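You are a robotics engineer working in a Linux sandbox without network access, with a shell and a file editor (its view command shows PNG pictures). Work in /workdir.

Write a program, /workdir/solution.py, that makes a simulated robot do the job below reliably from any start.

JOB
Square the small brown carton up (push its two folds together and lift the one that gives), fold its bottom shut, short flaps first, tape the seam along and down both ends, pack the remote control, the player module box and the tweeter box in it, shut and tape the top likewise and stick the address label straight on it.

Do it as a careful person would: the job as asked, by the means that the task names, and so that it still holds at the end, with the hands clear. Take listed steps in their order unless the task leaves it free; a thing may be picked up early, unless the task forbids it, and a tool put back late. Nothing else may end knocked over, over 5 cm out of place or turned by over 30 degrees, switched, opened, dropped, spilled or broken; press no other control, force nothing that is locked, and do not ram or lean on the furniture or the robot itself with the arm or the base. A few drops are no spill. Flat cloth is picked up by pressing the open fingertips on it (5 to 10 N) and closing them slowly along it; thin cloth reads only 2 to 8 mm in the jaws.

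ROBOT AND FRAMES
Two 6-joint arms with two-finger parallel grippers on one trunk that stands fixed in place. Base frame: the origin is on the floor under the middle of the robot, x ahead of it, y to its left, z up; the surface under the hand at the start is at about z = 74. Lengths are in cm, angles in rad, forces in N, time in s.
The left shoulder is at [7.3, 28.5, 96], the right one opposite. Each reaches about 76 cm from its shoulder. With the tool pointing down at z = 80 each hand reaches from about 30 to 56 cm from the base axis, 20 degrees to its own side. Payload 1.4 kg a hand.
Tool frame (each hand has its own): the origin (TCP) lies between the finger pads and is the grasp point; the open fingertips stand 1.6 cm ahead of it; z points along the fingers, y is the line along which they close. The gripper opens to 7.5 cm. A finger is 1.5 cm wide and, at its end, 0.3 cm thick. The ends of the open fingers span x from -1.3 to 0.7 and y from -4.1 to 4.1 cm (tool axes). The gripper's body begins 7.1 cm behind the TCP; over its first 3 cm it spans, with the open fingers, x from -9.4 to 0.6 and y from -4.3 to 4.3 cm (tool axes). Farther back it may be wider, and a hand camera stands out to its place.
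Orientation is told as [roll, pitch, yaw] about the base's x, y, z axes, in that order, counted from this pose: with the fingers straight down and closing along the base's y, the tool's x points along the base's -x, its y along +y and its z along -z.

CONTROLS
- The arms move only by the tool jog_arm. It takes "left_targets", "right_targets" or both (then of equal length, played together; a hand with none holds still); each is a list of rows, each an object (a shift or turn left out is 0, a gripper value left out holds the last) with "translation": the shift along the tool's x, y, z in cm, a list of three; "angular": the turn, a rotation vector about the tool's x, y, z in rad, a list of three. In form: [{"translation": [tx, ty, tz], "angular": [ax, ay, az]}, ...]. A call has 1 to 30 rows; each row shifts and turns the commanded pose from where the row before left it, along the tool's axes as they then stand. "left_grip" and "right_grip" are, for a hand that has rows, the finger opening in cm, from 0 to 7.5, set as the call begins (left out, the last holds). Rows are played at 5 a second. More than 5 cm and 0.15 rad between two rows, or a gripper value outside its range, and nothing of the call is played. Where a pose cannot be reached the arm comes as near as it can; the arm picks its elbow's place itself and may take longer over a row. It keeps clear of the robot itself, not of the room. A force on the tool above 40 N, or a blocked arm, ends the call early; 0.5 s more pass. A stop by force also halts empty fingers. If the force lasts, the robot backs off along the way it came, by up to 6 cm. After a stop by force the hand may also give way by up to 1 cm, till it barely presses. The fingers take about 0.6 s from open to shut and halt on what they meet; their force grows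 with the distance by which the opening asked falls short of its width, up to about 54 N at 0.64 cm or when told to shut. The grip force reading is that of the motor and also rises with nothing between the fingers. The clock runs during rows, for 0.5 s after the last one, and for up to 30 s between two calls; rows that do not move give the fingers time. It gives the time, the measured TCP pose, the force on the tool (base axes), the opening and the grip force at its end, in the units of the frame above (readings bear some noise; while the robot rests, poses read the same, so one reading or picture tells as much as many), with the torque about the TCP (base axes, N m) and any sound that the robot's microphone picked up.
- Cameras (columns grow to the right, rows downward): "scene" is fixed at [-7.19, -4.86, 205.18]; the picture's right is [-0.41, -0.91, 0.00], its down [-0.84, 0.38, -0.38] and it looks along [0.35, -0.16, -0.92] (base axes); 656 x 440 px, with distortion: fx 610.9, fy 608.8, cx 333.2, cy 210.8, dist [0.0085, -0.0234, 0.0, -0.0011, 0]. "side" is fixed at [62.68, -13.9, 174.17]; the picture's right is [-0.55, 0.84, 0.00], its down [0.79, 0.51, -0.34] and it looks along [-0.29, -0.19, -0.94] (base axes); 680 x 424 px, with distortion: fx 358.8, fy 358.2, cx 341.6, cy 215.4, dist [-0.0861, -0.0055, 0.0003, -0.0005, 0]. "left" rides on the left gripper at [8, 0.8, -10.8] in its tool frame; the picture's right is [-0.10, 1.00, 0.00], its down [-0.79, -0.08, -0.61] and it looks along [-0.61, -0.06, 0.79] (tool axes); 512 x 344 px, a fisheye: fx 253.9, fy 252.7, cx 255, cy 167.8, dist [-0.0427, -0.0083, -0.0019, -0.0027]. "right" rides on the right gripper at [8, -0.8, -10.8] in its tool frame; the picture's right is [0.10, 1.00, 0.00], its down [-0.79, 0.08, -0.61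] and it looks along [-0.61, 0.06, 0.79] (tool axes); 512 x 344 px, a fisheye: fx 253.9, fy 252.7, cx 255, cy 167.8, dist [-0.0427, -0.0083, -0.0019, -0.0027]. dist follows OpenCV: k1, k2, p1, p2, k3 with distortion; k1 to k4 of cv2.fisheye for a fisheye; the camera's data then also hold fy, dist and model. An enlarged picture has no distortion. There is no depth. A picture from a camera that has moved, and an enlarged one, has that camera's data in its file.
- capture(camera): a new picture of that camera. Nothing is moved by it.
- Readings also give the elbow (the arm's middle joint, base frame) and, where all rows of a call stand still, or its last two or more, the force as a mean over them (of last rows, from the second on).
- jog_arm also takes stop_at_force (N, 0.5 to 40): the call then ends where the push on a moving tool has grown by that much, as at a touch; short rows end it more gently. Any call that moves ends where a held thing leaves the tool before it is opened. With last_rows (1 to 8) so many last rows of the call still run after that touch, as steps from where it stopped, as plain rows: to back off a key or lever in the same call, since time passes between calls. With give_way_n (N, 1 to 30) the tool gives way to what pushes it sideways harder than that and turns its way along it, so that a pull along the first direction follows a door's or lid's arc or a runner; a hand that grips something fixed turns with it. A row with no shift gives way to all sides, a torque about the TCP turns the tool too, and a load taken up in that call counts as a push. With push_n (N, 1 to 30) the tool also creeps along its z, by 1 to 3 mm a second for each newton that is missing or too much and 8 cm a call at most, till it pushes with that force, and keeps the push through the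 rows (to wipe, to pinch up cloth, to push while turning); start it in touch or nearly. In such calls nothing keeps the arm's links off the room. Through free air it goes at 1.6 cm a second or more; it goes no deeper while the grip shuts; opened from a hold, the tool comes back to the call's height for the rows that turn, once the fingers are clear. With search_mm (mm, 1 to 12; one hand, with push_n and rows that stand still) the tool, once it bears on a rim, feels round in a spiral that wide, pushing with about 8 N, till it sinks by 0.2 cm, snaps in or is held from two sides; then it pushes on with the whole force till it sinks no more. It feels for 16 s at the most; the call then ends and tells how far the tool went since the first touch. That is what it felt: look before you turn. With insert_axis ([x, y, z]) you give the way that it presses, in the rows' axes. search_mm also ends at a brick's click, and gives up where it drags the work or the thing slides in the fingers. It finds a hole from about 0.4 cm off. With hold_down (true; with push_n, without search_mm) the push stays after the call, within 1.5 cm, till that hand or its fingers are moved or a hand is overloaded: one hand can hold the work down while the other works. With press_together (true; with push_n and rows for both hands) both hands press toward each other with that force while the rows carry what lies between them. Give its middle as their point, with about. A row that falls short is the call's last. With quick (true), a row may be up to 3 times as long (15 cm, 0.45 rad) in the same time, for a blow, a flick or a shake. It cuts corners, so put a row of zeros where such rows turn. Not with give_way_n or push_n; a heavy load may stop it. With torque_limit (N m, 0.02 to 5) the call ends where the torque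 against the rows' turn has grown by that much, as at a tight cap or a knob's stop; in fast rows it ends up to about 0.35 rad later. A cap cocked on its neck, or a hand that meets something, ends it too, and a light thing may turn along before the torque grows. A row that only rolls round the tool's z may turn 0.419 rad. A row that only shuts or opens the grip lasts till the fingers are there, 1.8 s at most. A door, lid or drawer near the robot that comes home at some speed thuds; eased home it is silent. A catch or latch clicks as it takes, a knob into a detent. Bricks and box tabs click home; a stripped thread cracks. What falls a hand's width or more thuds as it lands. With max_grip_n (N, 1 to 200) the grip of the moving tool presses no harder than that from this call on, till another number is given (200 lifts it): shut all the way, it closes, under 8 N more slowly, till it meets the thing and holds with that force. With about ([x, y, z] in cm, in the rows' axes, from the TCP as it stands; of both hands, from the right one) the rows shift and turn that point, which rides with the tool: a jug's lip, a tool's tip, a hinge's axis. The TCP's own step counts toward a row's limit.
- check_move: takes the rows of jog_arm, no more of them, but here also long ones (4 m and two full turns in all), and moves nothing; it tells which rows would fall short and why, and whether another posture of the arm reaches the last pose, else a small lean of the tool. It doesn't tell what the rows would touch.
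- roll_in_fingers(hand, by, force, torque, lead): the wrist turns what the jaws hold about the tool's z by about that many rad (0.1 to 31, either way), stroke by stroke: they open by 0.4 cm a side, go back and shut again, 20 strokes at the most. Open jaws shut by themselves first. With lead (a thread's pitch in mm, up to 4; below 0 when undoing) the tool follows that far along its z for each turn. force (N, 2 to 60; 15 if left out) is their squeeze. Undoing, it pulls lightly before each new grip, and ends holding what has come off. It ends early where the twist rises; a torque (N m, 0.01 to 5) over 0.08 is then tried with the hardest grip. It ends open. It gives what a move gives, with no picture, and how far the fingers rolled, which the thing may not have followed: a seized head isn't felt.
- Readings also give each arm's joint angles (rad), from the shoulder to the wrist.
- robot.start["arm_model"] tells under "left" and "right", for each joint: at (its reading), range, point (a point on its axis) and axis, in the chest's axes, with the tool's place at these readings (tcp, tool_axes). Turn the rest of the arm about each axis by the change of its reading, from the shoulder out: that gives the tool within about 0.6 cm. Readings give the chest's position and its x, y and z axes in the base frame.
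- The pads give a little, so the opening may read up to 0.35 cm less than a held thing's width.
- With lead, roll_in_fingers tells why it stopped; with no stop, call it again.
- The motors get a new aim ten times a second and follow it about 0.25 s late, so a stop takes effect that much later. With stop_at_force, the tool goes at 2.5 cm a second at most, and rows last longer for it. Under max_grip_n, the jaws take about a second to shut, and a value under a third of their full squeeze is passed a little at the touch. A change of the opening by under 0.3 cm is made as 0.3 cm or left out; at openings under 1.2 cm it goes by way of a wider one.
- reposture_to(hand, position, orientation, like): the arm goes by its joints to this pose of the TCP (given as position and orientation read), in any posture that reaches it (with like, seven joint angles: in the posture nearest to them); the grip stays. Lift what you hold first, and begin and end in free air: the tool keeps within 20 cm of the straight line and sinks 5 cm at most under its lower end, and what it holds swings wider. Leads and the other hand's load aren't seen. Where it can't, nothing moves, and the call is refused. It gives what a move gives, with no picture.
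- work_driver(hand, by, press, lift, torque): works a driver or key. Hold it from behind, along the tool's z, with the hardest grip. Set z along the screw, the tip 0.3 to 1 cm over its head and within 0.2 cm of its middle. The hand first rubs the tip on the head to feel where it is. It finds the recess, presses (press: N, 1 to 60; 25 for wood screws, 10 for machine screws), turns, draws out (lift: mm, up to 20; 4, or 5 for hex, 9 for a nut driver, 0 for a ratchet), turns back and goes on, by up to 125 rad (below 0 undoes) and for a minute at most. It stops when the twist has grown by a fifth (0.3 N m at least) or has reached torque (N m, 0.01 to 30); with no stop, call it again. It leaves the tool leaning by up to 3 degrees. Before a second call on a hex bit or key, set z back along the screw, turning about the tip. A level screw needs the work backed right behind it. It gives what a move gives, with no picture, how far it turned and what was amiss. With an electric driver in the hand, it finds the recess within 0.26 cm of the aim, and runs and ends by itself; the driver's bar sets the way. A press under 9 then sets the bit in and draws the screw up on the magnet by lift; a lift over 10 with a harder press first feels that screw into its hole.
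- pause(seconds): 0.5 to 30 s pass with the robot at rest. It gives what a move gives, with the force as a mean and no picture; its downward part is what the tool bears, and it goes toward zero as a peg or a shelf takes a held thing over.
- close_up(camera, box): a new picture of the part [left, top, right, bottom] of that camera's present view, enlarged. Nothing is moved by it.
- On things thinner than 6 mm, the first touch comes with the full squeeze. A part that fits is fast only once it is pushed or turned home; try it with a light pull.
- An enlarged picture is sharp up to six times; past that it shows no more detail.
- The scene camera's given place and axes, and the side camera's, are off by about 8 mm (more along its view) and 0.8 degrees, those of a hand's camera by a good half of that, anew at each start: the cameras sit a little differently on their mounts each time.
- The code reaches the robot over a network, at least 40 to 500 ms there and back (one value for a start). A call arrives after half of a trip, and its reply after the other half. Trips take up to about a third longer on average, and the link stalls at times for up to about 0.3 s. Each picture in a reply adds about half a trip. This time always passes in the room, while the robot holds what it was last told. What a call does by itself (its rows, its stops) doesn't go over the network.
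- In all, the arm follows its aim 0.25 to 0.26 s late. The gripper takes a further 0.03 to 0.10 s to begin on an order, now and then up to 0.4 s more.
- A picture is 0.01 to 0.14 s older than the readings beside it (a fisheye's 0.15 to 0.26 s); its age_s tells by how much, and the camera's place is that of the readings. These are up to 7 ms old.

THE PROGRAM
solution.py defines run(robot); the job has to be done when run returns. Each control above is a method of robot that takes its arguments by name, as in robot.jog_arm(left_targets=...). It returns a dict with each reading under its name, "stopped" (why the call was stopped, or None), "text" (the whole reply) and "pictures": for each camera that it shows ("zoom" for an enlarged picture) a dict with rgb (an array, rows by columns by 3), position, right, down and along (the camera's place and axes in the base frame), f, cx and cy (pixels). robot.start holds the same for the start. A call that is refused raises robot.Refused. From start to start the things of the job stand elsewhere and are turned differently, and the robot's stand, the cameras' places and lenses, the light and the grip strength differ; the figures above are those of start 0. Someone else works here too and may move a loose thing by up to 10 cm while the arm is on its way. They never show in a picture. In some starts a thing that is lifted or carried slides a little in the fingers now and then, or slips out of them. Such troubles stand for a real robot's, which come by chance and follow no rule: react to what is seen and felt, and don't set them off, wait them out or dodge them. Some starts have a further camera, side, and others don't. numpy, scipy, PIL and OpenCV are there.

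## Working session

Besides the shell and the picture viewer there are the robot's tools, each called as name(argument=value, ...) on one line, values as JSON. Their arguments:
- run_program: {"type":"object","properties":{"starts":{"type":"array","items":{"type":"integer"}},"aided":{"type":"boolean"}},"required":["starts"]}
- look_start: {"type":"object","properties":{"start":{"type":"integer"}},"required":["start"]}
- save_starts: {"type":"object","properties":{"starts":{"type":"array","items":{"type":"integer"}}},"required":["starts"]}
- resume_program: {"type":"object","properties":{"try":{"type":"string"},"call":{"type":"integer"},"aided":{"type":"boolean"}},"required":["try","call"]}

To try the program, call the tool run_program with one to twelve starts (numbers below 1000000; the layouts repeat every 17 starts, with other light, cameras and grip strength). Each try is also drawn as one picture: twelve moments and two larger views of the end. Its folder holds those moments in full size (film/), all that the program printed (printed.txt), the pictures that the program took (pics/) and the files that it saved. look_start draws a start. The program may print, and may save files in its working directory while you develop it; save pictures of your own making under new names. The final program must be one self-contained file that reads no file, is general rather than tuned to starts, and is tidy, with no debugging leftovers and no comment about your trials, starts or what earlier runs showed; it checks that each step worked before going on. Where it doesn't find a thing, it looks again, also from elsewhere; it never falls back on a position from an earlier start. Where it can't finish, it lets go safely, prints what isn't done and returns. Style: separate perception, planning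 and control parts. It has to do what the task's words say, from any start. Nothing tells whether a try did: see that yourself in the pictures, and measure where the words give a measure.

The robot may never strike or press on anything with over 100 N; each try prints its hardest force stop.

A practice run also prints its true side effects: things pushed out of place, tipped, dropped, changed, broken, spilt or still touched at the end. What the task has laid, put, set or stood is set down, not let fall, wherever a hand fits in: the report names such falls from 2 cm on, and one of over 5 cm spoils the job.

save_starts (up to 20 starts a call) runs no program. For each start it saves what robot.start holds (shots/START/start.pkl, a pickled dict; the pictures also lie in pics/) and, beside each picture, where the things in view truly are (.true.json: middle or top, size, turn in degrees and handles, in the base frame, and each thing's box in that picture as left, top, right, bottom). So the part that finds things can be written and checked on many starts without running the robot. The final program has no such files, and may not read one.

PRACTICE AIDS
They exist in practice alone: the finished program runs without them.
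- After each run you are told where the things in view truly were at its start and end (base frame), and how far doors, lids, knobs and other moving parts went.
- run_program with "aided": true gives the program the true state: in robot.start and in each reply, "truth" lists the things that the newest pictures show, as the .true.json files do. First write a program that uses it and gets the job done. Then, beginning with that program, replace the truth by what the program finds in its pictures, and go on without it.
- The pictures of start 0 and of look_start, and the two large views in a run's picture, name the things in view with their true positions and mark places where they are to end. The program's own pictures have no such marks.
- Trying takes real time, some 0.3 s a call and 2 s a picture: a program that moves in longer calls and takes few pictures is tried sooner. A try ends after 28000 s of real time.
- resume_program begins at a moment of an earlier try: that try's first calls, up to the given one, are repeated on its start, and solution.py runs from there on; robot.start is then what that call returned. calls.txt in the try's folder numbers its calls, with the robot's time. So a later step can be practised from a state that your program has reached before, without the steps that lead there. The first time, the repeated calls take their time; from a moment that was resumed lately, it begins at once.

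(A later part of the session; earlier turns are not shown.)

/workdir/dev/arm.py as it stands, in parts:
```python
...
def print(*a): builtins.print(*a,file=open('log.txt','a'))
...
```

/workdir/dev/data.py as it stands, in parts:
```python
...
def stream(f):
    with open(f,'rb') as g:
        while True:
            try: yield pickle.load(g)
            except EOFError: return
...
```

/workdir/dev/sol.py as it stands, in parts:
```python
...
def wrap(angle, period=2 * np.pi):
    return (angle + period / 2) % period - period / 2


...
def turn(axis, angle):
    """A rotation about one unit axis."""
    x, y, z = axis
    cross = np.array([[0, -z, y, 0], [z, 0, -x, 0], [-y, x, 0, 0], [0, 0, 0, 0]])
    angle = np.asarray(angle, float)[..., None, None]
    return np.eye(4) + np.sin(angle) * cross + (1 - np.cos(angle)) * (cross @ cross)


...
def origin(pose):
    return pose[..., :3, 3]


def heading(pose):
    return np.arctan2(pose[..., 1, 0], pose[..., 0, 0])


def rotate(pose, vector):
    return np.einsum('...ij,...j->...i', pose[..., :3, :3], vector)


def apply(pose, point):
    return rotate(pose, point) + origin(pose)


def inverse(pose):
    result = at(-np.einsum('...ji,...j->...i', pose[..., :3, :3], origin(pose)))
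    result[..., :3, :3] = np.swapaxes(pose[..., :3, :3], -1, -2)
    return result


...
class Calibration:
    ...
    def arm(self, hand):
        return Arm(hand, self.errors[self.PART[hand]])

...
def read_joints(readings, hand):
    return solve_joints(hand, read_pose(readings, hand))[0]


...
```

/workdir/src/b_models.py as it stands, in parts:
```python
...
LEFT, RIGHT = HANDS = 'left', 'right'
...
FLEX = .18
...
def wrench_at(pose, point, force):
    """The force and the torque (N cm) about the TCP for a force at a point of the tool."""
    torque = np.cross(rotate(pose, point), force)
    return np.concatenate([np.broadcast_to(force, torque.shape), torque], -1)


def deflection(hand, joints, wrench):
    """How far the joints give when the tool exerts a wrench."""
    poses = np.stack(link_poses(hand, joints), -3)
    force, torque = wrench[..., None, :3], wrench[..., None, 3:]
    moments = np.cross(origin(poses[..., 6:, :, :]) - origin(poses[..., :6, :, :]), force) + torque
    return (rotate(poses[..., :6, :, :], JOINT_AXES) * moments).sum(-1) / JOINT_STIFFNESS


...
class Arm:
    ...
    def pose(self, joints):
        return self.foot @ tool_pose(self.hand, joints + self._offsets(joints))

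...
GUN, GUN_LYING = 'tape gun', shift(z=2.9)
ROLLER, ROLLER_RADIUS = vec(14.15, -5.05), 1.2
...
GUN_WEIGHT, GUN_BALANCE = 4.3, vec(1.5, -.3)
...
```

```bash
cd /workdir && cat dev/harness.py | head -150; cat dev/roller.py; ls runs | tail -15
```

```text
"""dev wrapper: logging, truth, checkpoints"""
import sys,pickle,time,os,traceback,builtins; sys.dont_write_bytecode=True
import sol; from sol import *
np.set_printoptions(precision=1,suppress=True,linewidth=250)
D=np.radians; DEG=np.degrees
class G: sounds=''; tube_n=-99; n=0; truth={}; fresh={}; work=None; step=''; clock=0; keep=True; out=None; verbose=False
def log(*a):
    s=' '.join(f'{x:.2f}' if isinstance(x,(float,np.floating)) else str(x) for x in a)
    s=' '.join(s.replace('[ ','[').replace('[ ','[').replace(' ]',']').replace('. ',' ').replace('.]',']').split())
    builtins.print(f'{G.n} {s}',file=G.out or open('log.txt','a'))
def walls():
    F=G.fresh
    if 'C right wall' in F and 'C left wall' in F: G.truth.update(F); G.tube_n=G.n
class Proxy:
    def __init__(s,robot): s.r=robot; s.start=robot.start; s.Refused=robot.Refused; s.note(robot.start)
    def __getstate__(s): return {'r':None}
    def note(s,r):
        G.clock=r.get('clock',G.clock)
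        if r.get('truth'): G.fresh={t['name'].replace('small brown carton','C').strip():t for t in r.get('truth',[])}; G.truth.update({k:t for k,t in G.fresh.items() if k not in('C right wall','C left wall')}); walls()
    def call(s,name,k):
        G.n+=1; r=getattr(s.r,name)(**k); s.note(r)
        extra=[l.split('(the readings')[0].replace('the arm would meet','meets').replace('stopped in row','stop') for l in r.get('text','').splitlines() if l.strip() and not l.startswith(('clock','left_','right_','chest','left joints','right joints','truth','truly','head pan','stops so far'))]
        extra=[l for l in extra if 'stops so far' not in l]
        if len(extra)==1 and extra[0].startswith('heard') and set(extra[0][7:].split(', '))<={'rip','snap'}: G.sounds+=''.join(w[0] for w in extra[0][7:].split(', '))+'.'; extra=[]
        if extra and name not in('capture','close_up'): log('TEXT',' / '.join(extra).replace(' hand out of reach, approached as far as the arm can','').replace('; the commanded pose is now the measured one','')[:130])
        if name=='jog_arm':
            a=G.work.arms; pickle.dump((G.n,G.step,dict(a.commands),dict(a.aims),{k:v for k,v in r.items() if k not in('pictures','text','truth')},list(a.loads),[h for h in HANDS if h+'_targets' in k]),open('hist.pkl','ab')); pickle.dump((G.n,G.fresh),open('truth.pkl','ab'))
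        return r
    def jog_arm(s,**k): return s.call('jog_arm',k)
    def capture(s,**k): return s.call('capture',k)
    def close_up(s,**k): return s.call('close_up',k)
    def check_move(s,**k): return s.call('check_move',k)
_pic=Eyes._picture
def _picture(self,camera,data):
    p=_pic(self,camera,data); p.n=G.n
    if G.keep:
        d=dict(data); d['rgb']=cv2.imencode('.png',data['rgb'])[1]
        pickle.dump(dict(n=G.n,step=G.step,camera=camera,data=d,readings={k:v for k,v in self.arms.readings.items() if k not in('pictures','text','truth')},loads=dict(p.loads),bent=p.joints,truth=dict(G.truth),fresh=list(G.fresh)),open('obs.pkl','ab'))
    return p
Eyes._picture=_picture
TN={'tape gun':('red tape gun',0,2),'label':('address label',90,1),'remote control':('remote control',90,1),'player module box':('player module box',0,1),'tweeter box':('tweeter box',0,.5)}
def angles():
    nm=lambda k:''.join('K' if w=='back' else w[0].upper() if i==0 else w[0] for i,w in enumerate(k.split()[1:3]))
    return ' '.join(f"{nm(k)}{t['now']:.0f}" for k,t in sorted(G.fresh.items()) if 'now' in t and k.startswith('C ') and abs(t['now'])>2.5 and abs(t['now']-90)>1.5 and 'back wall' not in k and 'left wall' not in k and not('wall' in k and abs(t['now']-91)<2))
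def tube(T=None):
    T=T or G.truth; c=lambda k:np.array(T['C '+k]['centre'])
    u=unit(c('right wall')-c('left wall')); w=-unit(np.array(T['C right wall']['axis'])); n=unit(np.cross(u,w)); P=at((c('right wall')+c('left wall'))/2); P[:3,:3]=np.column_stack([np.cross(w,n),w,n]); return P
def safe(default):
    def deco(f):
        def g(*a,**k):
            try: return f(*a,**k)
            except Exception as e: log('DEVERR',f.__name__,repr(e)[:60]); return default
        return g
    return deco
@safe(np.zeros(3))
def off(world,name,place=None):
    P=world.place(name) if place is None else place
    if name=='carton' and G.n-G.tube_n<4: T=tube(); c,a,per=origin(T),heading(T),1
    elif name in TN and TN[name][0] in G.truth: t=G.truth[TN[name][0]]; c,a,per=np.array(t['centre']),D(t['yaw']+TN[name][1]),TN[name][2]
    else: return np.zeros(3)
    return np.r_[(origin(P)-c)[:2],DEG(wrap(heading(P)-a,per*np.pi))]
_rec=sol.recognise; _fc=sol.find_carton
def _recognise(world,name,pictures,cal,within=0):
    old=world.places.get(name); lost=name in world.lost; ok=_rec(world,name,pictures,cal,within)
    if name!='carton':
        e=off(world,name) if ok else None; moved=ok and old is not None and distance(old,world.places[name])[0]>2.5; rev=sys._getframe(2).f_code.co_name=='review'
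        if (not ok and within and not rev) or (ok and (norm(e[:2])>(1.5 if rev else .8) or abs(e[2])>(12 if rev else 5) or G.verbose or moved or lost)): log('see',name[:5],'r'*rev+'L'*lost+'*'*(within>99)+(f' moved{distance(old,world.places[name])[0]:.0f}' if moved else '')+(f' rest{rest_of(name,world.places[name])}' if ok and lost else ''),e)
    return ok
def _find_carton(world,states,pictures,cal,anywhere=False):
    c,e=_fc(world,states,pictures,cal,anywhere); o=off(world,'carton',c.foot)
    if G.keep: pickle.dump((G.n,G.step,[getattr(p,'n',0) for p in pictures],states[0],anywhere,world,cal,c,e.support,o),open('fits.pkl','ab'))
    if G.judging is not None: G.judging.append(round(float(e.support),2))
    elif e.support<.43 or norm(o[:2])>.7 or abs(o[2])>2.5 or G.verbose: log('fit','*'*bool(anywhere),''.join(p.camera[:2] for p in pictures),e.support,o,f'sh{DEG(c.shear):.0f}',*([DEG(c.flaps[:4]).round()] if max(c.flaps[:4])>.1 else []))
    return c,e
sol.recognise=_recognise; sol.find_carton=_find_carton
@safe(None)
def report(name,hands=HANDS):
    a=G.work.arms; R=attitude(G.work.world.carton.foot)
    if G.tube_n==G.n: T=tube(); s=[origin(T)-TABLE_Z*Z,f'y{DEG(heading(T)):.0f} r{DEG(np.arctan2(-T[2,1],T[2,2])):.0f}']
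    else: s=[]
    log(name,*s,angles(),*[x for h in hands for x in (h[0],rotate(inverse(R),apply(a.pose(h),TIP)-apply(a.aims[h].pose,TIP)))])
class Stage(dict): pass
_chosen=sol.chosen; _move=Arms.move
def chosen_(ways,numbers):
    out={}
    for name,st in _chosen(ways,numbers).items():
        out[name]=st
        for aims in st.values():
            for a in aims: a.name=name
    return out
def displace_(stages,hand,motion):
    if norm(origin(motion@stages['ready'][hand][0].pose)-origin(stages['ready'][hand][0].pose))>.9: log('displace',origin(motion@stages['ready'][hand][0].pose)-origin(stages['ready'][hand][0].pose),DEG(heading(motion)))
    for name,ways in stages.items():
        ways[hand]=[replace(a,pose=motion@a.pose) for a in ways[hand]]
        for a in ways[hand]: a.name=name
sol.displace=displace_
def move_(self,ways,*a,**k):
    name=getattr(next(iter(ways.values()))[-1],'name','') if 'grips' not in k else 'grip'
    n=max(map(len,ways.values()))
    if G.pushing: name='push%.1f'%norm(list(ways.values())[-1][-1].wrench[:3])
    if n>1 and G.step+'.'+name in G.split:
        for i in range(n-1): _move(self,{h:w[min(i,len(w)-1):][:1] for h,w in ways.items()},*a,**k); report(' .',ways)
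        ways={h:w[-1:] for h,w in ways.items()}
    try: return _move(self,ways,*a,**k)
    finally:
        if name and (name in G.show or 'all' in G.show or G.step in G.show): report(name,ways)
        if getattr(G,'abort',0) and not getattr(G,'dry',0) and G.tube_n==G.n and G.step.startswith('seal') and name in('press','fold','roll','climb','ease','finish'):
            o=off(G.work.world,'carton')
            if norm(o[:2])>5 or abs(o[2])>20: raise RuntimeError('dev abort')
        if name and (name in G.snap or G.step+'.'+name in G.snap): G.work.watch('carton')
sol.chosen=chosen_; Arms.move=move_; G.show=G.snap=G.split=()
_push=Arms.push
def push_(self,ways,force):
    G.pushing=True
    try: return _push(self,ways,force)
    finally: G.pushing=False
Arms.push=push_; G.pushing=False
def mark(name):
    w=G.work; r=w.arms.readings; w.arms.readings={k:v for k,v in r.items() if k!='pictures'}
    pickle.dump((G.n,w,G.truth),open(f'state_{name}.pkl','wb')); log(f'== {name} t={G.clock:.0f} cpu={time.process_time():.0f}')
def begin(robot,frm=None):
    p=Proxy(robot)
    if frm:
        G.n,w,t=pickle.load(open(f'/workdir/runs/{frm[0]}/state_{frm[1]}.pkl','rb')); G.truth={**t,**G.truth}; w.arms.robot=w.eyes.robot=p
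        w.calibration.__dict__.setdefault('surveyed',w.calibration.errors); w.__dict__.setdefault('gun_home',w.world.places[GUN]); w.__dict__.setdefault('outcomes',[]); w.world.__dict__.setdefault('lost',set()); w.__dict__.setdefault('gun_stand',w.world.places[GUN]); w.__dict__.setdefault('immovable',set()); w.__dict__.setdefault('bed',None if w.spot is None else w.spot@shift(y=3))
        if getattr(G,'dry',0): robot.T=dict(w.arms.commands); robot.r.update(w.arms.readings); robot.r.pop('truth',0); robot.r['text']=''
    else: w=Work(p)
    G.work=w; G.robot=p; return w
NAMES='survey room square up1 seal1 about1 seal2 up2 pack1 pack2 pack3 seal3 about2 seal4 label clear'.split()
def steps(a='survey',b='clear'): return [(n,f) for n,(_,f) in list(zip(NAMES,sol.STEPS))[NAMES.index(a):NAMES.index(b)+1]]
def where(e): return ' '.join(f'{f.name}:{f.lineno}' for f in [f for f in traceback.extract_tb(e.__traceback__) if 'harness' not in f.filename][-6:])
def go(robot,steps,frm=None):
    try:
        w=begin(robot,frm)
        for name,f in steps:
            G.step=name; mark(name)
            if name=='survey': f=sol.survey
            def g(w):
                try: f(w)
                except Trouble as e:
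                    log('TROUBLE',str(e)[:18 if 'stopped' in str(e) else 60],where(e).split(' play')[0]); G.troubles+=1
                    if G.troubles>G.patience: raise RuntimeError('dev patience')
                    raise
            if persist(w,g): raise RuntimeError('gave up')
            if not getattr(G,'dry',0) and name not in('survey','room','clear','gun') and (G.sounds or 'done' in G.show): report('done '+G.sounds,()); G.sounds=''
        mark('end')
    except Exception as e:
        log('FAIL',type(e).__name__,str(e)[:150],where(e))
        mark('fail')
G.troubles=0; G.patience=3
"""roller.py run a b: the roller in the carton's frame, by the arm model"""
import sys; sys.path.insert(0,'/workdir/dev')
from data import *
np.set_printoptions(precision=1)
run,a,b=sys.argv[1],int(sys.argv[2]),int(sys.argv[3])
fits=[f for f in stream(f'/workdir/runs/{run}/fits.pkl') if f[0]<=a]; c,cal=fits[-1][7],fits[-1][6]
held=[h for h in stream(f'/workdir/runs/{run}/held.pkl') if h[0]<=a][-1][-1]
T=dict(stream(f'/workdir/runs/{run}/truth.pkl')); I=inverse(c.top); R=apply(held@GUN_LYING,ROLLER)
heard={int(l.split()[0]):l.split('heard:')[1].strip() for l in open(f'/workdir/runs/{run}/log.txt') if 'heard' in l}
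for n,step,cmd,aims,r,loads,hs in stream(f'/workdir/runs/{run}/hist.pkl'):
    if a<=n<=b and RIGHT in hs:
        q=read_joints(r,RIGHT); A=aims[RIGHT]; W=A.wrench+wrench_at(A.pose,apply(held@GUN_LYING,GUN_BALANCE),GUN_WEIGHT*Z); P=cal.arm(RIGHT).pose(q-FLEX*deflection(RIGHT,q,W))
        t=T.get(n,{}).get('red tape gun'); e=rotate(I,np.array(t['centre'])-origin(P@held@GUN_LYING)) if t else ''
        cc=apply(I,(np.array(T[n]['C right wall']['centre'])+T[n]['C left wall']['centre'])/2) if 'C right wall' in T.get(n,{}) and 'C left wall' in T[n] else ''
        print(n,getattr(A,'name','')[:5],'aim',apply(I@A.pose,R),'is',apply(I@P,R),'gun err',e,'carton',cc,heard.get(n,''))
069_start8
069_start9
070_start3
071_start1
071_start10
071_start11
071_start12
071_start15
071_start16
071_start17
071_start31
071_start4
071_start5
071_start6
071_start8
```

```bash
cd /workdir && for s in 1 4 5 10 11 12 17 31; do echo "== $s"; grep -h "done" runs/071_start$s/log.txt | cut -c1-60; done; ls runs/071_start1; sed -n 150,220p dev/harness.py | cut -c1-220
```

```text
== 1
320 done r.rr.r.s [39.7 -13.8 11.9] y-95 r90
436 done rr.rr.r.s [40.3 -11.3 11.9] y87 r90
900 done r.sr.rrr.r.rs [38.9 -13.4 5] y81 r-90
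1016 done r.srr.r.r.s [40.1 -13.8 5] y-96 r-90
== 4
331 done r.rr.r.s [40.4 -21.9 11.9] y-85 r90 Rw87
447 done r.rr.r.s [40.6 -23.2 11.9] y94 r90 Rw87
861 done r.sr.rr.r.s [38.6 -23.6 5] y83 r-90 Rw88
977 done r.sr.rr.r.s [40.2 -23.8 5] y-93 r-90 Rw88
== 5
330 done r.rr.r.s [37.7 -4.7 11.9] y-83 r90
448 done rr.r.r.s [38.2 -5.9 11.9] y97 r90
854 done r.srr.r.r.s [36.6 -6.2 5] y97 r-90
972 done r.sr.rr.r.s [38 -6.1 5] y-81 r-90
== 10
327 done r.rr.r.s [39.7 -11.2 11.9] y-91 r90
443 done r.rr.r.s [40.1 -11.9 11.9] y89 r90
876 done r.sr.rr.r.s [38.9 -11 5] y86 r-90
992 done r.sr.rr.r.s [39.9 -11.9 5] y-91 r-90
== 11
315 done r.rr.r.s [39.6 -13.8 11.9] y-91 r90
431 done rr.r.r.r.rs [40 -12.2 11.9] y91 r90
851 done r.sr.rr.r.s [38.3 -12.5 5] y87 r-90
968 done r.sr.rr.r.s [39.8 -13.8 5] y-91 r-90
== 12
314 done r.rr.r.s [39.8 -12.3 11.9] y-87 r90
432 done r.rr.r.s [40.5 -11.9 11.9] y93 r90
901 done r.sr.rr.r.s [38.9 -12.5 5] y85 r-90
1018 done r.sr.rr.r.s [40 -12.8 5] y-92 r-90
== 17
479 done r.rr.r.s [42 -16.1 11.9] y-95 r90
821 done r.rr.r.s [42.2 -13.3 11.9] y87 r90
1303 done r.rsr.rr.r.s [41.6 -15.8 5] y85 r-90
1420 done r.rsr.r.r.s [41.9 -15.5 5] y-93 r-90
== 31
373 done r.rr.r.s [39.9 -18.2 11.9] y-96 r90
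489 done rr.r.r.s [40.2 -18.1 11.9] y88 r90
886 done r.srr.r.r.s [38.5 -17.7 5] y79 r-90
1002 done r.srr.r.r.s [40.1 -17.8 5] y-97 r-90
calls.txt
checks.pkl
film
film.png
fits.pkl
held.pkl
hist.pkl
log.txt
obs.pkl
pics
printed.txt
solution.py
state_about1.pkl
state_about2.pkl
state_clear.pkl
state_end.pkl
state_label.pkl
state_pack1.pkl
state_pack2.pkl
state_pack3.pkl
state_room.pkl
state_seal1.pkl
state_seal2.pkl
state_seal3.pkl
state_seal4.pkl
state_square.pkl
state_survey.pkl
state_up1.pkl
state_up2.pkl
truth.pkl
G.troubles=0; G.patience=3
_fh=sol.fit_held
def _fit_held(name,held,p,cal):
    r=_fh(name,held,p,cal); d=r@inverse(held); t=G.fresh.get(TN[name][0])
    e=origin(G.work.arms.pose(p.camera)@r@(GUN_LYING if name==GUN else shift(z=GOODS[name][0][2]/2)))-t['centre'] if t else np.zeros(3)
    if G.keep: pickle.dump((G.n,name,held,cal,r),open('held.pkl','ab'))
    if 'held' in G.show or norm(origin(d))>.7 or norm(rotation_vector(d))>.07 or norm(e)>.9: log('held',name[:4],origin(d)[::2],DEG(rotation_vector(d))[1].round(),e)
    return r
sol.fit_held=_fit_held
_shut0=Arms.shut
def shut_(self,force,*o):
    r=_shut0(self,force,*o)
    if 'width' in G.show: log('width',*[self.opening(h) for h in o],*[self.readings.get(h+'_grip_force') for h in o])
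    return r
Arms.shut=shut_
G.judging=None; _judge=Work.judge
def judge_(self):
    G.judging=j=[]; k=len(self.outcomes) or 1
    try: return _judge(self)
    finally:
        G.judging=None; e=off(self.world,'carton')
        if j and (len(j)>1 or max(j)<.47 or norm(e[:2])>.7 or abs(e[2])>2.5 or 'judge' in G.show): log('judge',*j,e)
Work.judge=judge_
from data import true_carton
np.set_printoptions(precision=1,suppress=True,linewidth=250)
_rf=sol.read_flaps
def rf_(world,pictures):
    c=_rf(world,pictures)
    t=safe(c)(true_carton)(G.fresh,c.yaw) if G.n-G.tube_n<1 else c
    if 'flaps' in G.show or max(abs(np.minimum(c.flaps[:4],1.57)-np.minimum(t.flaps[:4],1.57)))>.25 or max(abs(np.subtract(c.flaps,world.carton.flaps)))>.25: log('flaps',DEG(c.flaps[:4]).round(),'true',DEG(t.flaps[:4]).r
    return c
sol.read_flaps=rf_
def spy(name):
    f=getattr(sol,name)
    def g(*a):
        r=f(*a); pickle.dump((G.n,name,[x for x in a[:-1]],[p.n for p in a[-1]],[p.pose for p in a[-1]],G.work.calibration,r),open('checks.pkl','ab'))
        if name in G.show: log(name,r)
        return r
    setattr(sol,name,g)
spy('shows_tape'); spy('shows_packed')
_bp=sol.best_place; _choose=sol.choose
def choose_(cal,ways,o,others=None):
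    r=_choose(cal,ways,o,others); G.room=r[1]; return r
sol.choose=choose_; _goto=Work.go_to
def goto_(self,ways,numbers,busy=False):
    r=_choose(self.calibration,ways,self.world.obstacles(G.thing),self.arms.balls(OTHER[next(iter(ways))]) if busy else None)[1]
    if r<G.tight: log('tight',G.step,G.thing[:5],list(next(iter(ways.values())).stages)[-2],r,explain(self,ways,G.thing,busy))
    return _goto(self,ways,numbers,busy)
Work.go_to=goto_; G.tight=.4; _appr=Work.approach
def appr_(self,name,*a,**k): G.thing=name; return _appr(self,name,*a,**k)
Work.approach=appr_; _sid=sol.siding
def sid_(cal,w,name,*a):
    t=time.process_time(); h,g=_sid(cal,w,name,*a); log('siding',name[:4],h[0],origin(w.places[name])[:2].round(),origin(g)[:2].round(),'%.0fs'%(time.process_time()-t)); return h,g
sol.siding=sid_
def auto(robot,last='clear'):
    """from the start, or from the checkpoint that matches robot.start"""
    import glob,re
    t=robot.start.get('clock',0)
    if t<1: return go(robot,steps('survey',last))
    for f in sorted(glob.glob('/workdir/runs/*/log.txt'))[::-1][:150]:
        for n,name,tt in re.findall(r'^(\d+) == (\w+) t=(\d+)',open(f).read(),re.M):
            if abs(t-int(tt))<2.5 and name in NAMES:
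                run=f.split('/')[-2]; r=pickle.load(open(f'/workdir/runs/{run}/state_{name}.pkl','rb'))[1].arms.readings
                if all(norm(np.subtract(r[h+'_position'],robot.start[h+'_position']))<.5 for h in HANDS): return go(robot,steps(name,last),frm=(run,name))
    log('FAIL no checkpoint',t)
def explain(w,ways,thing,busy=True):
    o=w.world.obstacles(thing); others=w.arms.balls(OTHER[next(iter(ways))]) if busy and len(ways)==1 else None
    n,room=_choose(w.calibration,ways,o,others); out=[]
    for h,k in n.items():
        W=ways[h]; arm=w.calibration.arm(h); q,r=arm.solve(W.poses[k]); B=arm.balls(q,W.opening,W.load,(1+FLEX)*deflection(h,q,W.wrenches[k]))
        names=[s for s,a in W.stages.items() for _ in a]
```

```bash
cd /workdir && grep -n "^LENGTH\|^CARD\|^ROLLER\|^LABEL" src/b_models.py; python3 - <<'E'
import sys; sys.path.insert(0,'dev')
from data import *
np.set_printoptions(precision=1)
for s in (1,4,5,10,11,12,17,31):
    run=f'071_start{s}'
    fits=list(stream(f'runs/{run}/fits.pkl')); helds=list(stream(f'runs/{run}/held.pkl')); T=dict(stream(f'runs/{run}/truth.pkl'))
    out=[]
    for n,step,cmd,aims,r,loads,hs in stream(f'runs/{run}/hist.pkl'):
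        if RIGHT in hs and RIGHT in loads and getattr(aims[RIGHT],'name','')=='touch' and step.startswith('seal'):
            f=[f for f in fits if f[0]<=n][-1]; c,cal=f[7],f[6]; held=[h for h in helds if h[0]<=n][-1][-1]
            I=inverse(c.top); R=apply(held@GUN_LYING,ROLLER)
            q=read_joints(r,RIGHT); A=aims[RIGHT]; W=A.wrench+wrench_at(A.pose,apply(held@GUN_LYING,GUN_BALANCE),GUN_WEIGHT*Z); P=cal.arm(RIGHT).pose(q-FLEX*deflection(RIGHT,q,W))
            t=T.get(n,{}).get('red tape gun'); e=rotate(I,np.array(t['centre'])-origin(P@held@GUN_LYING)) if t else np.zeros(3)
            out.append(f"{apply(I@P,R)[2]:.1f}({e[2]:.1f})")
            keys=r.keys()
    print(s,*out)
print([k for k in keys if 'left' not in k and 'right' not in k])
E
```

```text
164:LENGTH, WIDTH, FLAP, CARD = 20., 14., 7., .36
245:ROLLER, ROLLER_RADIUS = vec(14.15, -5.05), 1.2
266:LABEL, LABEL_Z, LABEL_HOLD = vec(10, 6.2, .04), 7.5, 4.6
1 -6.5(0.6) -6.1(0.7) -6.4(0.5) -6.4(0.6)
4 -6.0(0.2) -5.9(0.3) -6.0(0.4) -5.8(0.4)
5 -6.3(0.9) -6.3(0.9) -6.5(0.9) -6.3(1.0)
10 -6.2(0.8) -6.5(0.7) -6.5(0.7) -6.4(0.6)
11 -6.5(0.9) -6.5(0.9) -6.7(0.9) -6.5(0.8)
12 -6.4(0.7) -6.4(0.7) -6.4(0.8) -6.3(0.7)
17 -6.1(-0.8) -5.9(-0.7) -6.0(-0.6) -5.7(-0.7) -6.1(-0.8) -5.9(-0.7)
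31 -6.6(0.8) -6.1(0.8) -6.5(0.9) -6.3(0.9)
['stopped', 'clock', 'chest position', 'chest axes', 'heard']
```

```bash
cd /workdir && grep -n "HEIGHT" src/b_models.py | head -3; python3 - <<'E'
import sys; sys.path.insert(0,'dev')
from data import *
for s in (1,4,5,10,11,12,17,31):
    run=f'071_start{s}'; out=[]; last=''
    for n,step,cmd,aims,r,loads,hs in stream(f'runs/{run}/hist.pkl'):
        if r.get('heard') and step.startswith('seal'):
            if step!=last: out.append('|'); last=step
            out.append(getattr(aims[RIGHT],'name','')[:2]+':'+''.join(w[0] for w in r['heard']))
    print(s,*out)
E
cut -c1-140 runs/071_start17/log.txt | egrep -v " (siding|fit |held)" | head -40
```

```text
1 | cl:rip pr:rip, rip ro:rip cu:snap | cl:rip, rip pr:rip, rip ro:rip cu:snap | to:rip cl:snap, rip pr:rip, rip, rip ro:rip cu:rip, snap | to:rip cl:snap, rip, rip pr:rip ro:rip cu:snap
4 | cl:rip pr:rip, rip ro:rip cu:snap | cl:rip pr:rip, rip ro:rip cu:snap | to:rip cl:snap, rip pr:rip, rip ro:rip cu:snap | to:rip cl:snap, rip pr:rip, rip ro:rip cu:snap
5 | cl:rip pr:rip, rip ro:rip cu:snap | cl:rip, rip pr:rip ro:rip cu:snap | to:rip cl:snap, rip, rip pr:rip ro:rip cu:snap | to:rip cl:snap, rip pr:rip, rip ro:rip cu:snap
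10 | cl:rip pr:rip, rip ro:rip cu:snap | cl:rip pr:rip, rip ro:rip cu:snap | to:rip cl:snap, rip pr:rip, rip ro:rip cu:snap | to:rip cl:snap, rip pr:rip, rip ro:rip cu:snap
11 | cl:rip pr:rip, rip ro:rip cu:snap | cl:rip, rip pr:rip pr:rip ro:rip cu:rip, snap | to:rip cl:snap, rip pr:rip, rip ro:rip cu:snap | to:rip cl:snap, rip pr:rip, rip ro:rip cu:snap
12 | cl:rip pr:rip, rip ro:rip cu:snap | cl:rip pr:rip, rip ro:rip cu:snap | to:rip cl:snap, rip pr:rip, rip ro:rip cu:snap | to:rip cl:snap, rip pr:rip, rip ro:rip cu:snap
17 | cl:rip pr:rip, rip ro:rip cu:snap | cl:rip pr:rip, rip ro:rip cu:snap | to:rip cl:rip, snap, rip pr:rip, rip ro:rip cu:snap | to:rip cl:rip, snap, rip pr:rip ro:rip cu:snap
31 | cl:rip pr:rip, rip ro:rip cu:snap | cl:rip, rip pr:rip ro:rip cu:snap | to:rip cl:snap, rip, rip pr:rip ro:rip cu:snap | to:rip cl:snap, rip, rip pr:rip ro:rip cu:snap
0 == survey t=0 cpu=1
29 == room t=37 cpu=10
44 see tweet r moved8 [-0.1 -0.1 1.1]
47 see tweet L rest0 [-0.1 0 0.1]
121 == square t=149 cpu=28
165 == up1 t=205 cpu=33
183 == seal1 t=233 cpu=35
319 TEXT stop 4 (right hand): the force on the tool passed its limit at 40 N
319 TROUBLE a move was stopped pick_up:2643
378 TROUBLE a move was stopped pick_up:2651
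385 see tape rL rest0 [0 -0.1 1.3]
388 flaps [50 90 56 90] true [53 87 53 87]
448 lineup -0.76 true -0.51
479 done r.rr.r.s [42 -16.1 11.9] y-95 r90
479 == about1 t=576 cpu=80
518 == seal2 t=631 cpu=87
571 displace [0.5 2.6 0] 2.18
625 TEXT stop 4 (right hand): the force on the tool passed its limit at 40 N
625 TROUBLE a move was stopped pick_up:2643
683 displace [0.5 2.5 0] 1.00
737 TEXT stop 4 (right hand): the force on the tool passed its limit at 40 N
737 TROUBLE a move was stopped pick_up:2643
790 lineup -0.93 true -0.59
796 displace [1.1 2.8 0] 2.83
821 done r.rr.r.s [42.2 -13.3 11.9] y87 r90
821 == up2 t=1021 cpu=123
853 == pack1 t=1070 cpu=127
919 TEXT the right forearm leant on something, up to 8 N
920 TEXT the right forearm leant on something, up to 8 N
921 TEXT the right forearm leant on something, up to 6 N
926 == pack2 t=1152 cpu=139
940 tight pack2 playe lift 0.22 r:obst:lower1@15
997 == pack3 t=1221 cpu=146
1021 see tweet [1.1 -0.6 1.2]
1024 TROUBLE a move was stopped pick_up:2651
1031 see tweet rL moved3 rest1 [0.6 -2.2 22.1]
1038 see tweet [-0.1 -2 1.5]
1042 see tweet [-0 -1.5 1.6]
1047 see tweet [0.2 -1.9 1.4]
1052 see tweet [1.1 -3 2.8]
```

```bash
cd /workdir && cat > tmp/lab.py <<'E'
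import sys; sys.path.insert(0,'dev')
from data import *
np.set_printoptions(precision=1)
for run in sys.argv[1:]:
    T=dict(stream(f'runs/{run}/truth.pkl')); fits=list(stream(f'runs/{run}/fits.pkl')); out=[]; cy=None
    for n,step,cmd,aims,r,loads,hs in stream(f'runs/{run}/hist.pkl'):
        t=T.get(n,{})
        if 'C right wall' in t and 'C left wall' in t:
            d=np.subtract(t['C right wall']['centre'],t['C left wall']['centre']); cy=np.arctan2(d[1],d[0]); cc=np.add(t['C right wall']['centre'],t['C left wall']['centre'])/2
        if step in('label',) and 'address label' in t:
            nm=getattr(aims[hs[0]],'name','')
            if nm in('ready','lay','press','free','leave','dab 4') and t['address label']['centre'][2]>83:
                L=t['address label']; f=[f for f in fits if f[0]<=n][-1][7]
                out.append(f"{n}{nm[:3]}{''.join(h[0] for h in loads)} {np.degrees(wrap(np.radians(L['yaw']+90)-cy,np.pi)):.1f}")
                if nm=='lay': out.append(f"(cfit {np.degrees(wrap(heading(f.foot)-cy,np.pi)):.1f})")
    print(run[4:],*out, rotate(turn(Z,-cy),np.array(L['centre'])-cc))
print(L)
E
python3 tmp/lab.py 071_start{1,4,5,10,11,12,17,31}
```

```text
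start1 1036real 2.2 1037layl 2.5 (cfit 0.3) 1038prel 2.5 1040fre 2.5 1041lea 2.5 1053rea 2.5 1058dab 2.5 [ 0.  -3.5  5. ]
start4 997real 1.5 998layl 2.5 (cfit 0.2) 999prel 2.3 1001fre 2.3 1002lea 2.3 1013rea 2.3 1018dab 2.3 [-0.3 -3.5  5. ]
start5 992real 0.2 993layl 0.2 (cfit -0.3) 994prel 0.2 996fre -2.8 997lea -2.8 1008rea -2.8 1013dab -2.8 [0.3 3.4 5. ]
start10 1012real 5.1 1013layl 6.1 (cfit 0.6) 1014prel 6.1 1016fre 4.1 1017lea 4.1 1028rea 4.1 1033dab 4.1 [-0.2 -3.4  5. ]
start11 988real -0.4 989layl 0.6 (cfit -0.1) 990prel 0.6 992fre 0.6 993lea 0.6 1004rea 0.6 1010lea 0.6 1011lea 0.6 1024rea 0.6 1028lea 0.6 1029lea 0.6 1042rea 0.6 1047dab 0.6 [-0.2 -3.7  5. ]
start12 1039real 0.7 1040layl 0.7 (cfit -0.0) 1041prel 0.7 1043fre 0.7 1044lea 0.7 1055rea 0.7 1061lea 0.7 1062lea 0.7 1075rea 0.7 1080dab 0.7 [-0.2 -3.9  5. ]
start17 1441real 6.8 1442layl 6.8 (cfit 0.3) 1443prel 7.1 1445fre 7.1 1446lea 7.1 1457rea 7.1 1462dab 7.1 [0.6 3.6 5. ]
start31 1035rear 0.9 1036layr -0.1 (cfit -0.3) 1037prer -0.1 1039fre -0.8 1040lea -0.8 1052rea -0.8 1057dab -0.8 [ 0.5 -3.2  5. ]
{'name': 'address label', 'centre': [30.5, -17.1, 84.0], 'size': [6.2, 10.0, 0.0], 'yaw': -9.0, 'tilt': 0, 'foot_top_z': [83.9, 84.0]}
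```

```bash
cd /workdir && cut -c1-200 dev/data.py | head -50; cat src/c3_fit.py; cat src/c4_eyes.py
```

```text
import sys,pickle,json,glob,time,os; sys.path.insert(0,'/workdir/dev'); sys.dont_write_bytecode=True
from sol import *
np.set_printoptions(precision=2,suppress=True,linewidth=200)
D=np.radians
M=pickle.load(open('/workdir/tmp/M.pkl','rb'))
def tpose(t): return at(t['centre'])@turn(Z,D(t['yaw']))
def true_flat(n):
    t=M[n%17]['small brown carton inside']; p=apply(at(t['top'])@turn(Z,D(t['yaw'])),vec(7,4.2)); return Carton(p[0],p[1],D(t['yaw']),False,FLAT)
class FA:
    def __init__(s,r,loads=None,bent=None): s.readings=r; s.l=loads or {}; s.b=bent
    def bent(s,h): return s.b[h] if s.b else read_joints(s.readings,h)
    def opening(s,h): return s.readings[h+'_grip_width']
    def load_balls(s,h): return s.l.get(h)
def start_pics(n,cal=None):
    s=pickle.load(open(f'/workdir/shots/{n}/start.pkl','rb')); cal=cal or Calibration()
    return [Picture(c,d,FA(s),cal) for c,d in s['pictures'].items()]
def montage(ims,cols,w,out='/workdir/tmp/a.png'):
    h=int(w*ims[0].shape[0]/ims[0].shape[1]); ims=[cv2.resize(i if i.ndim==3 else cv2.merge([i]*3),(w,h),interpolation=cv2.INTER_AREA) for i in ims]; ims+=[ims[0]*0]*(-len(ims)%cols)
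    cv2.imwrite(out,np.vstack([np.hstack(ims[i:i+cols]) for i in range(0,len(ims),cols)])[...,::-1])
def u8(a,lo,hi): return np.uint8(np.clip((np.nan_to_num(a,nan=lo)-lo)/(hi-lo),0,1)*255)
def stream(f):
    with open(f,'rb') as g:
        while True:
            try: yield pickle.load(g)
            except EOFError: return
def load_obs(run,cal=None,keep=lambda o:True):
    cal=cal or Calibration(); out=[]
    for o in stream(f'/workdir/runs/{run}/obs.pkl'):
        if not keep(o): continue
        o['data']['rgb']=cv2.imdecode(o['data']['rgb'],1); p=Picture(o['camera'],o['data'],FA(o['readings'],o['loads'],o.get('bent')),cal); p.n=o['n']; p.truth=o['truth']; p.fresh=o['fresh']; p.step=o
    return out,cal
def draw(p,model,values,obst=Boxes(),k=2,crop=True):
    o=Outline(p,model,model.boxes(*values),obst); im=cv2.resize(p.rgb,None,fx=k,fy=k,interpolation=cv2.INTER_CUBIC)
    if len(o.pixels)<5: return im
    off,st=o.edges(7)
    for q,n,f,s,ou,w in zip(o.pixels,o.normals,off,st,o.outer,o.weights):
        sup=(s/w*np.exp(-f**2/8)).max(); cv2.circle(im,tuple(np.int32(((q+.5)*k-.5)*4)),5,(0,255,0 if ou else 255) if sup>.4 else (255,0,0 if ou else 255),-1,cv2.LINE_AA,2)
    if crop:
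        lo,hi=o.pixels.min(0)*k,o.pixels.max(0)*k; c=(lo+hi)/2; r=max((hi-lo)[0]/2/1.3,(hi-lo)[1]/2)+15
        im=cv2.getRectSubPix(im,(int(2.6*r),int(2*r)),tuple(map(float,c)))
    return im
FLATM=Model(lambda x,y,yaw:Carton(x,y,yaw,shear=FLAT).boxes(),'card')
def true_cal(ps,n,cal):
    T=true_flat(n); tv=np.array([T.x,T.y,T.yaw]); use=[p for p in ps if p.zoomed][-2:]+[p for p in ps if p.camera in HANDS][2:12]
    c0=Calibration()
    for h in HANDS: find_mount(c0,[p for p in ps if p.camera==h][:6])
    prior=e=Estimate.guess(c0,tv,[.05,.05,.005])
    for p in use:
        f=fit(FLATM,[p],e)
        if f.support>.4: e=f


# =============================================================================
# Perception: fitting the outline of a thing to pictures
# =============================================================================

ERRORS = len(Calibration.DOUBT)
HAND_SHAKE, FIXED_SHAKE = np.array([.12] * 3 + [.004] * 3), np.array([.08] * 3 + [.0003] * 3)
EDGE_NOISE = 2.5
COLOUR_STEP = np.float32([.12, .03, .16])


@dataclass
class Model:
    """A thing's boxes as a function of some values, and its colour."""
    boxes: callable
    colour: str
    inner_edges: float = 0.


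@dataclass
class Estimate:
    """The calibration's errors followed by a thing's values, with their joint certainty.

    The support is the share of the outline in view that was found in the pictures.
    """
    mean: np.ndarray
    certainty: np.ndarray
    support: float = 0.
    edges: int = 0

    @staticmethod
    def guess(calibration, values, doubt):
        return Estimate(np.r_[calibration.surveyed, values],
                        block_diag(calibration.certainty, np.diag(np.asarray(doubt, float) ** -2)))

    @property
    def values(self):
        return self.mean[ERRORS:]

    @property
    def errors(self):
        return self.mean[:ERRORS]


def leading(certainty, count):
    """The certainty of the first values alone."""
    return np.linalg.inv(np.linalg.inv(certainty)[:count, :count])


def contours(boxes, eye):
    """Points on the edges that bound the boxes as seen from the eye: their box, their place in it, the way out."""
    found = []
    for number, (size, seen_from) in enumerate(zip(boxes.sizes, apply(inverse(boxes.poses), eye))):
        for axis in np.flatnonzero(size > 1.5):
            along, one, two = np.roll(np.eye(3), -axis, 0)
            count = int(size[axis] ** .8 * 1.4)
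            for faces in product((one, -one), (two, -two)):
                corner = sum(faces) * size / 2
                if ((seen_from - corner) @ faces[0] > 0) != ((seen_from - corner) @ faces[1] > 0):
                    out = (seen_from - corner) @ one * two - (seen_from - corner) @ two * one
                    found += [(number, corner + along * size[axis] * ((step + .5) / count - .5), out * (out @ sum(faces)), along)
                              for step in range(count)]
    numbers, places, outward, along = map(np.array, zip(*found))
    return numbers, places, rotate(boxes.poses[numbers], unit(outward)), rotate(boxes.poses[numbers], along)


class Outline:
    """Points of a thing's outline in a picture, each with the likeliest edges on a line across it."""

    def __init__(self, picture, model, boxes, obstacles):
        self.picture, self.colour = picture, model.colour
        eye = origin(picture.pose)
        numbers, places, outward, along = contours(boxes, eye)
        points = apply(boxes.poses[numbers], places)
        outer = ~boxes.hide(eye, eye + 3 * (points + .04 * outward - eye)) & ~boxes.hide(eye, eye + 3 * (points + .7 * outward - eye))
        weights = np.where(outer, 1., model.inner_edges)
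        used = (weights > 0) & picture.shows(points + .04 * outward + .05 * unit(eye - points), obstacles + boxes)
        self.numbers, self.places, self.outer, self.weights = numbers[used], places[used], outer[used], weights[used]
        self.pixels = picture.project(points[used])
        self.normals = unit(picture.project((points + .1 * along)[used]) - self.pixels)[:, ::-1] * [1, -1]
        self.normals *= np.sign((self.normals * (picture.project((points + .1 * outward)[used]) - self.pixels)).sum(1))[:, None]

    def offsets(self, cameras, poses):
        """How far out, in pixels, the points come to lie for other poses of the camera or of the boxes."""
        points = apply((self.picture.pose @ inverse(cameras))[..., None, :, :], apply(poses[..., self.numbers, :, :], self.places))
        return ((self.picture.project(points) - self.pixels) * self.normals).sum(-1)

    def edges(self, reach):
        """The offsets and the strengths of the three best edges within reach of each point."""
        lines = self.pixels[:, None] + np.arange(-reach - 4, reach + 5)[:, None] * self.normals[:, None]
        aside = self.normals[:, None, ::-1] * [2, -2]
        colours = sum(cv2.remap(self.picture.colours, np.float32(lines + side * aside), None, cv2.INTER_LINEAR)
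                      for side in (-1, 0, 1)) / 3
        step = norm((colours[:, 2:-4] - colours[:, 4:-2]) / COLOUR_STEP)
        before, step, after = step[:, :-2], step[:, 1:-1], step[:, 2:]
        alike = likeness((colours[:, :-2] + colours[:, 1:-1] + colours[:, 2:]) / 3, self.colour)
        strengths = (alike[:, :-6] * (1 - np.where(self.outer, .85, 0)[:, None] * alike[:, 6:]) * step ** 2 / (step ** 2 + .3)
                     * (step > np.maximum(before, after)) * pick(self.picture.valid, lines[:, 4:-4]))
        offsets = np.arange(-reach, reach + 1) + np.clip((after - before) / (4 * step - 2 * before - 2 * after + 1e-9), -.5, .5)
        best = np.argsort(-strengths, 1)[:, :3]
        return np.take_along_axis(offsets, best, 1), np.take_along_axis(strengths, best, 1) * self.weights[:, None]


def align(slopes, offsets, strengths, centre, certainty, blur):
    """The change of the unknowns that best lays the points on their edges, its certainty, and each point's support."""
    def nearest(changes, width, some=slice(None)):
        misses = offsets[some] - (changes @ slopes[some].T)[..., None]
        supports = strengths[some] * np.exp(-np.float32(misses / width) ** 2 / 2)
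        best = supports.argmax(-1)[..., None]
        return np.take_along_axis(misses, best, -1)[..., 0], np.take_along_axis(supports, best, -1)[..., 0]

    def merit(changes, width, skip=1):
        strain = ((changes - centre) @ certainty * (changes - centre)).sum(1)
        return nearest(changes, width, slice(None, None, skip))[1].sum(1) * skip - .5 * strain

    changes = np.zeros((1, len(centre)))
    if blur > 3:
        spread = np.linalg.cholesky(np.linalg.inv(certainty))
        _, effects, ways = np.linalg.svd(slopes @ spread, full_matrices=False)
        ways = ways[effects > effects[0] / 7] @ spread.T
        trials = centre + 1.2 * np.random.default_rng(0).normal(size=(1500, len(ways))) @ ways
        changes = np.vstack([changes, trials[np.argsort(-merit(trials, blur, len(slopes) // 200 + 1))[:10]]])
    for width in np.geomspace(blur, 1.5, 7):
        misses, supports = nearest(changes, width)
        weighted = np.swapaxes(slopes * supports[..., None], 1, 2) / EDGE_NOISE ** 2
        gained = certainty + weighted @ slopes
        pull = weighted @ misses[..., None] + ((centre - changes) @ certainty)[..., None]
        changes = changes + np.linalg.solve(gained, pull)[..., 0]
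    best = np.argmax(merit(changes, 2.))
    return changes[best], gained[best], nearest(changes[best], 2.)[1]


def fit(model, pictures, prior, obstacles=Boxes(), start=None):
    """Improve an estimate by pictures. Without a start that is close already, search as far as its doubt goes."""
    known = len(prior.mean)
    shakes = np.concatenate([HAND_SHAKE if picture.camera in HANDS else FIXED_SHAKE for picture in pictures])
    centre, certainty = np.r_[prior.mean, 0 * shakes], block_diag(prior.certainty, np.diag(shakes ** -2))
    unknowns = np.r_[prior.mean if start is None else start, 0 * shakes]
    for sweep in range(3):
        values, nudge = unknowns[ERRORS:known], 1e-4
        boxes = model.boxes(*values)
        nudged = np.array([model.boxes(*other).poses for other in values + nudge * np.eye(len(values))])
        found, blur = [], 2.5
        for number, picture in enumerate(pictures):
            shake = known + 6 * number + np.arange(6)
            picture.place(Calibration(unknowns[:ERRORS]), unknowns[shake])
            outline = Outline(picture, model, boxes, obstacles)
            if len(outline.pixels) < 5:
                continue
            columns = np.r_[Calibration.PART[picture.camera], shake]
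            cameras = np.array([Calibration(other[:ERRORS]).camera_pose(picture) @ twist(other[shake])
                                for other in unknowns + nudge * np.eye(len(unknowns))[columns]])
            slopes = np.zeros((len(outline.pixels), len(unknowns)))
            slopes[:, columns] = outline.offsets(cameras, boxes.poses).T / nudge
            slopes[:, ERRORS:known] = outline.offsets(picture.pose, nudged).T / nudge
            reach = 7
            if sweep == 0 and start is None:
                doubt = np.sqrt((slopes @ np.linalg.inv(certainty) * slopes).sum(1).mean())
                reach, blur = int(np.clip(3.5 * doubt, 7, 70)), max(blur, min(doubt / 3, 6))
            found.append((slopes, *outline.edges(reach), outline.outer))
        if not found:
            return replace(prior, support=0., edges=0)
        slopes, offsets, strengths, outer = map(np.concatenate, zip(*found))
        change, gained, supports = align(slopes, offsets, strengths, centre - unknowns, certainty, blur)
        unknowns = unknowns + change
    return Estimate(unknowns[:known], leading(gained, known), supports[outer].sum() / (outer.sum() + 3), outer.sum())


def find_mount(calibration, pictures):
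    """Learn how a hand's camera sits from where its pictures show the tips of the open fingers."""
    picture, hand = pictures[0], pictures[0].camera
    tips = vec(.68, [-3.9, 3.9], 1.6)

    def expected(errors):
        trial = Calibration(errors)
        tool = trial.arm(hand).pose(picture.joints[hand])
        return picture.project(apply(picture.pose @ inverse(trial.camera_pose(picture)) @ tool, tips))

    red = cv2.GaussianBlur(np.percentile([picture.rgb[..., 0] for picture in pictures], 70, axis=0), (0, 0), .7)
    pixels, seen = expected(calibration.errors), []
    for column, row in pixels.astype(int):
        window = red[row - 25:row + 45, column - 30:column + 30]
        parts = ndimage.label(window < (np.percentile(window[-10:], 20) + np.median(window[:30])) / 2)[0]
        rows, columns = np.nonzero(parts == np.argmax(np.bincount(parts[-1], minlength=2)[1:]) + 1)
        if len(rows) < 100 or rows[0] == 0:
            return
        seen.append([column - 30 + columns[rows < rows[0] + 2].mean(), row - 25.5 + rows[0]])
    slopes = np.array([(expected(errors) - pixels).ravel() for errors in calibration.errors + 1e-4 * np.eye(ERRORS)]) / 1e-4
    calibration.certainty = calibration.certainty + slopes @ slopes.T
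    change = np.linalg.solve(calibration.certainty, slopes @ (seen - pixels).ravel())
    calibration.errors = calibration.surveyed = calibration.errors + change


# =============================================================================
# Perception: taking pictures, and what is known of the room
# =============================================================================

GAZE = unit(vec(-.41, 0, .91))


class Eyes:
    def __init__(self, robot, arms, calibration):
        self.robot, self.arms, self.calibration = robot, arms, calibration
        self.first = {camera: self._picture(camera, data) for camera, data in robot.start['pictures'].items()}
        self.fixed = [camera for camera in self.first if camera not in HANDS]

    def take(self, *cameras):
        time.sleep(.25)
        return [self._picture(camera, self.robot.capture(camera=camera)['pictures'][camera]) for camera in cameras]

    def zoom(self, point, radius):
        """Enlarged pictures of what the fixed cameras see around a point."""
        pictures = []
        for camera in self.fixed:
            whole = self.first[camera]
            half = radius * whole.focal / norm(point - origin(whole.pose))
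            box = np.clip(whole.project(point) + [-half, half], 0, whole.valid.shape[::-1]).astype(int)
            if np.min(box[1] - box[0]) >= 20:
                pictures.append(self._picture(camera, self.robot.close_up(camera=camera, box=box.ravel().tolist())['pictures']['zoom']))
        return pictures

    def watch(self, point, radius):
        """Pictures of a point from the hands' cameras that face it, and from the fixed ones."""
        facing = [hand for hand in HANDS if unit(apply(inverse(self.arms.pose(hand)), point) - Calibration.LENS) @ GAZE > .55]
        return self.take(*facing) + self.zoom(point, radius)

    def _picture(self, camera, data):
        return Picture(camera, data, self.arms, self.calibration)


class World:
    """Where the things were last seen, which of them are in a hand, and which have been lost sight of."""

    def __init__(self):
        self.table = self.depth = self.carton = None
        self.places, self.held, self.lost, self.clutter = {}, set(), set(), Boxes()

    def place(self, name):
        return self.carton.foot if name == 'carton' else self.places[name]

    def goods(self):
        """The goods that lie on the table."""
        return [name for name in GOODS if name in self.places and name not in self.held | self.lost]

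    def walls(self):
        return Boxes(self.table @ at([[-10, 0, 50], [0, self.depth + 10, 50]]), [[20, 400, 200], [400, 20, 200]])

    def inset(self, points):
        """How far points are from the table's edges, negative beyond them."""
        along, deep, _ = np.moveaxis(apply(inverse(self.table), points), -1, 0)
        return np.minimum(along, np.minimum(deep, self.depth - deep))

    def obstacles(self, *without):
        boxes = self.walls() + self.clutter
        if self.carton and 'carton' not in without:
            boxes += self.carton.boxes()
        for name, place in self.places.items():
            if name not in {*without, *self.held, *self.lost - {GUN}}:
                boxes += bulk(name, place)
        return boxes
```

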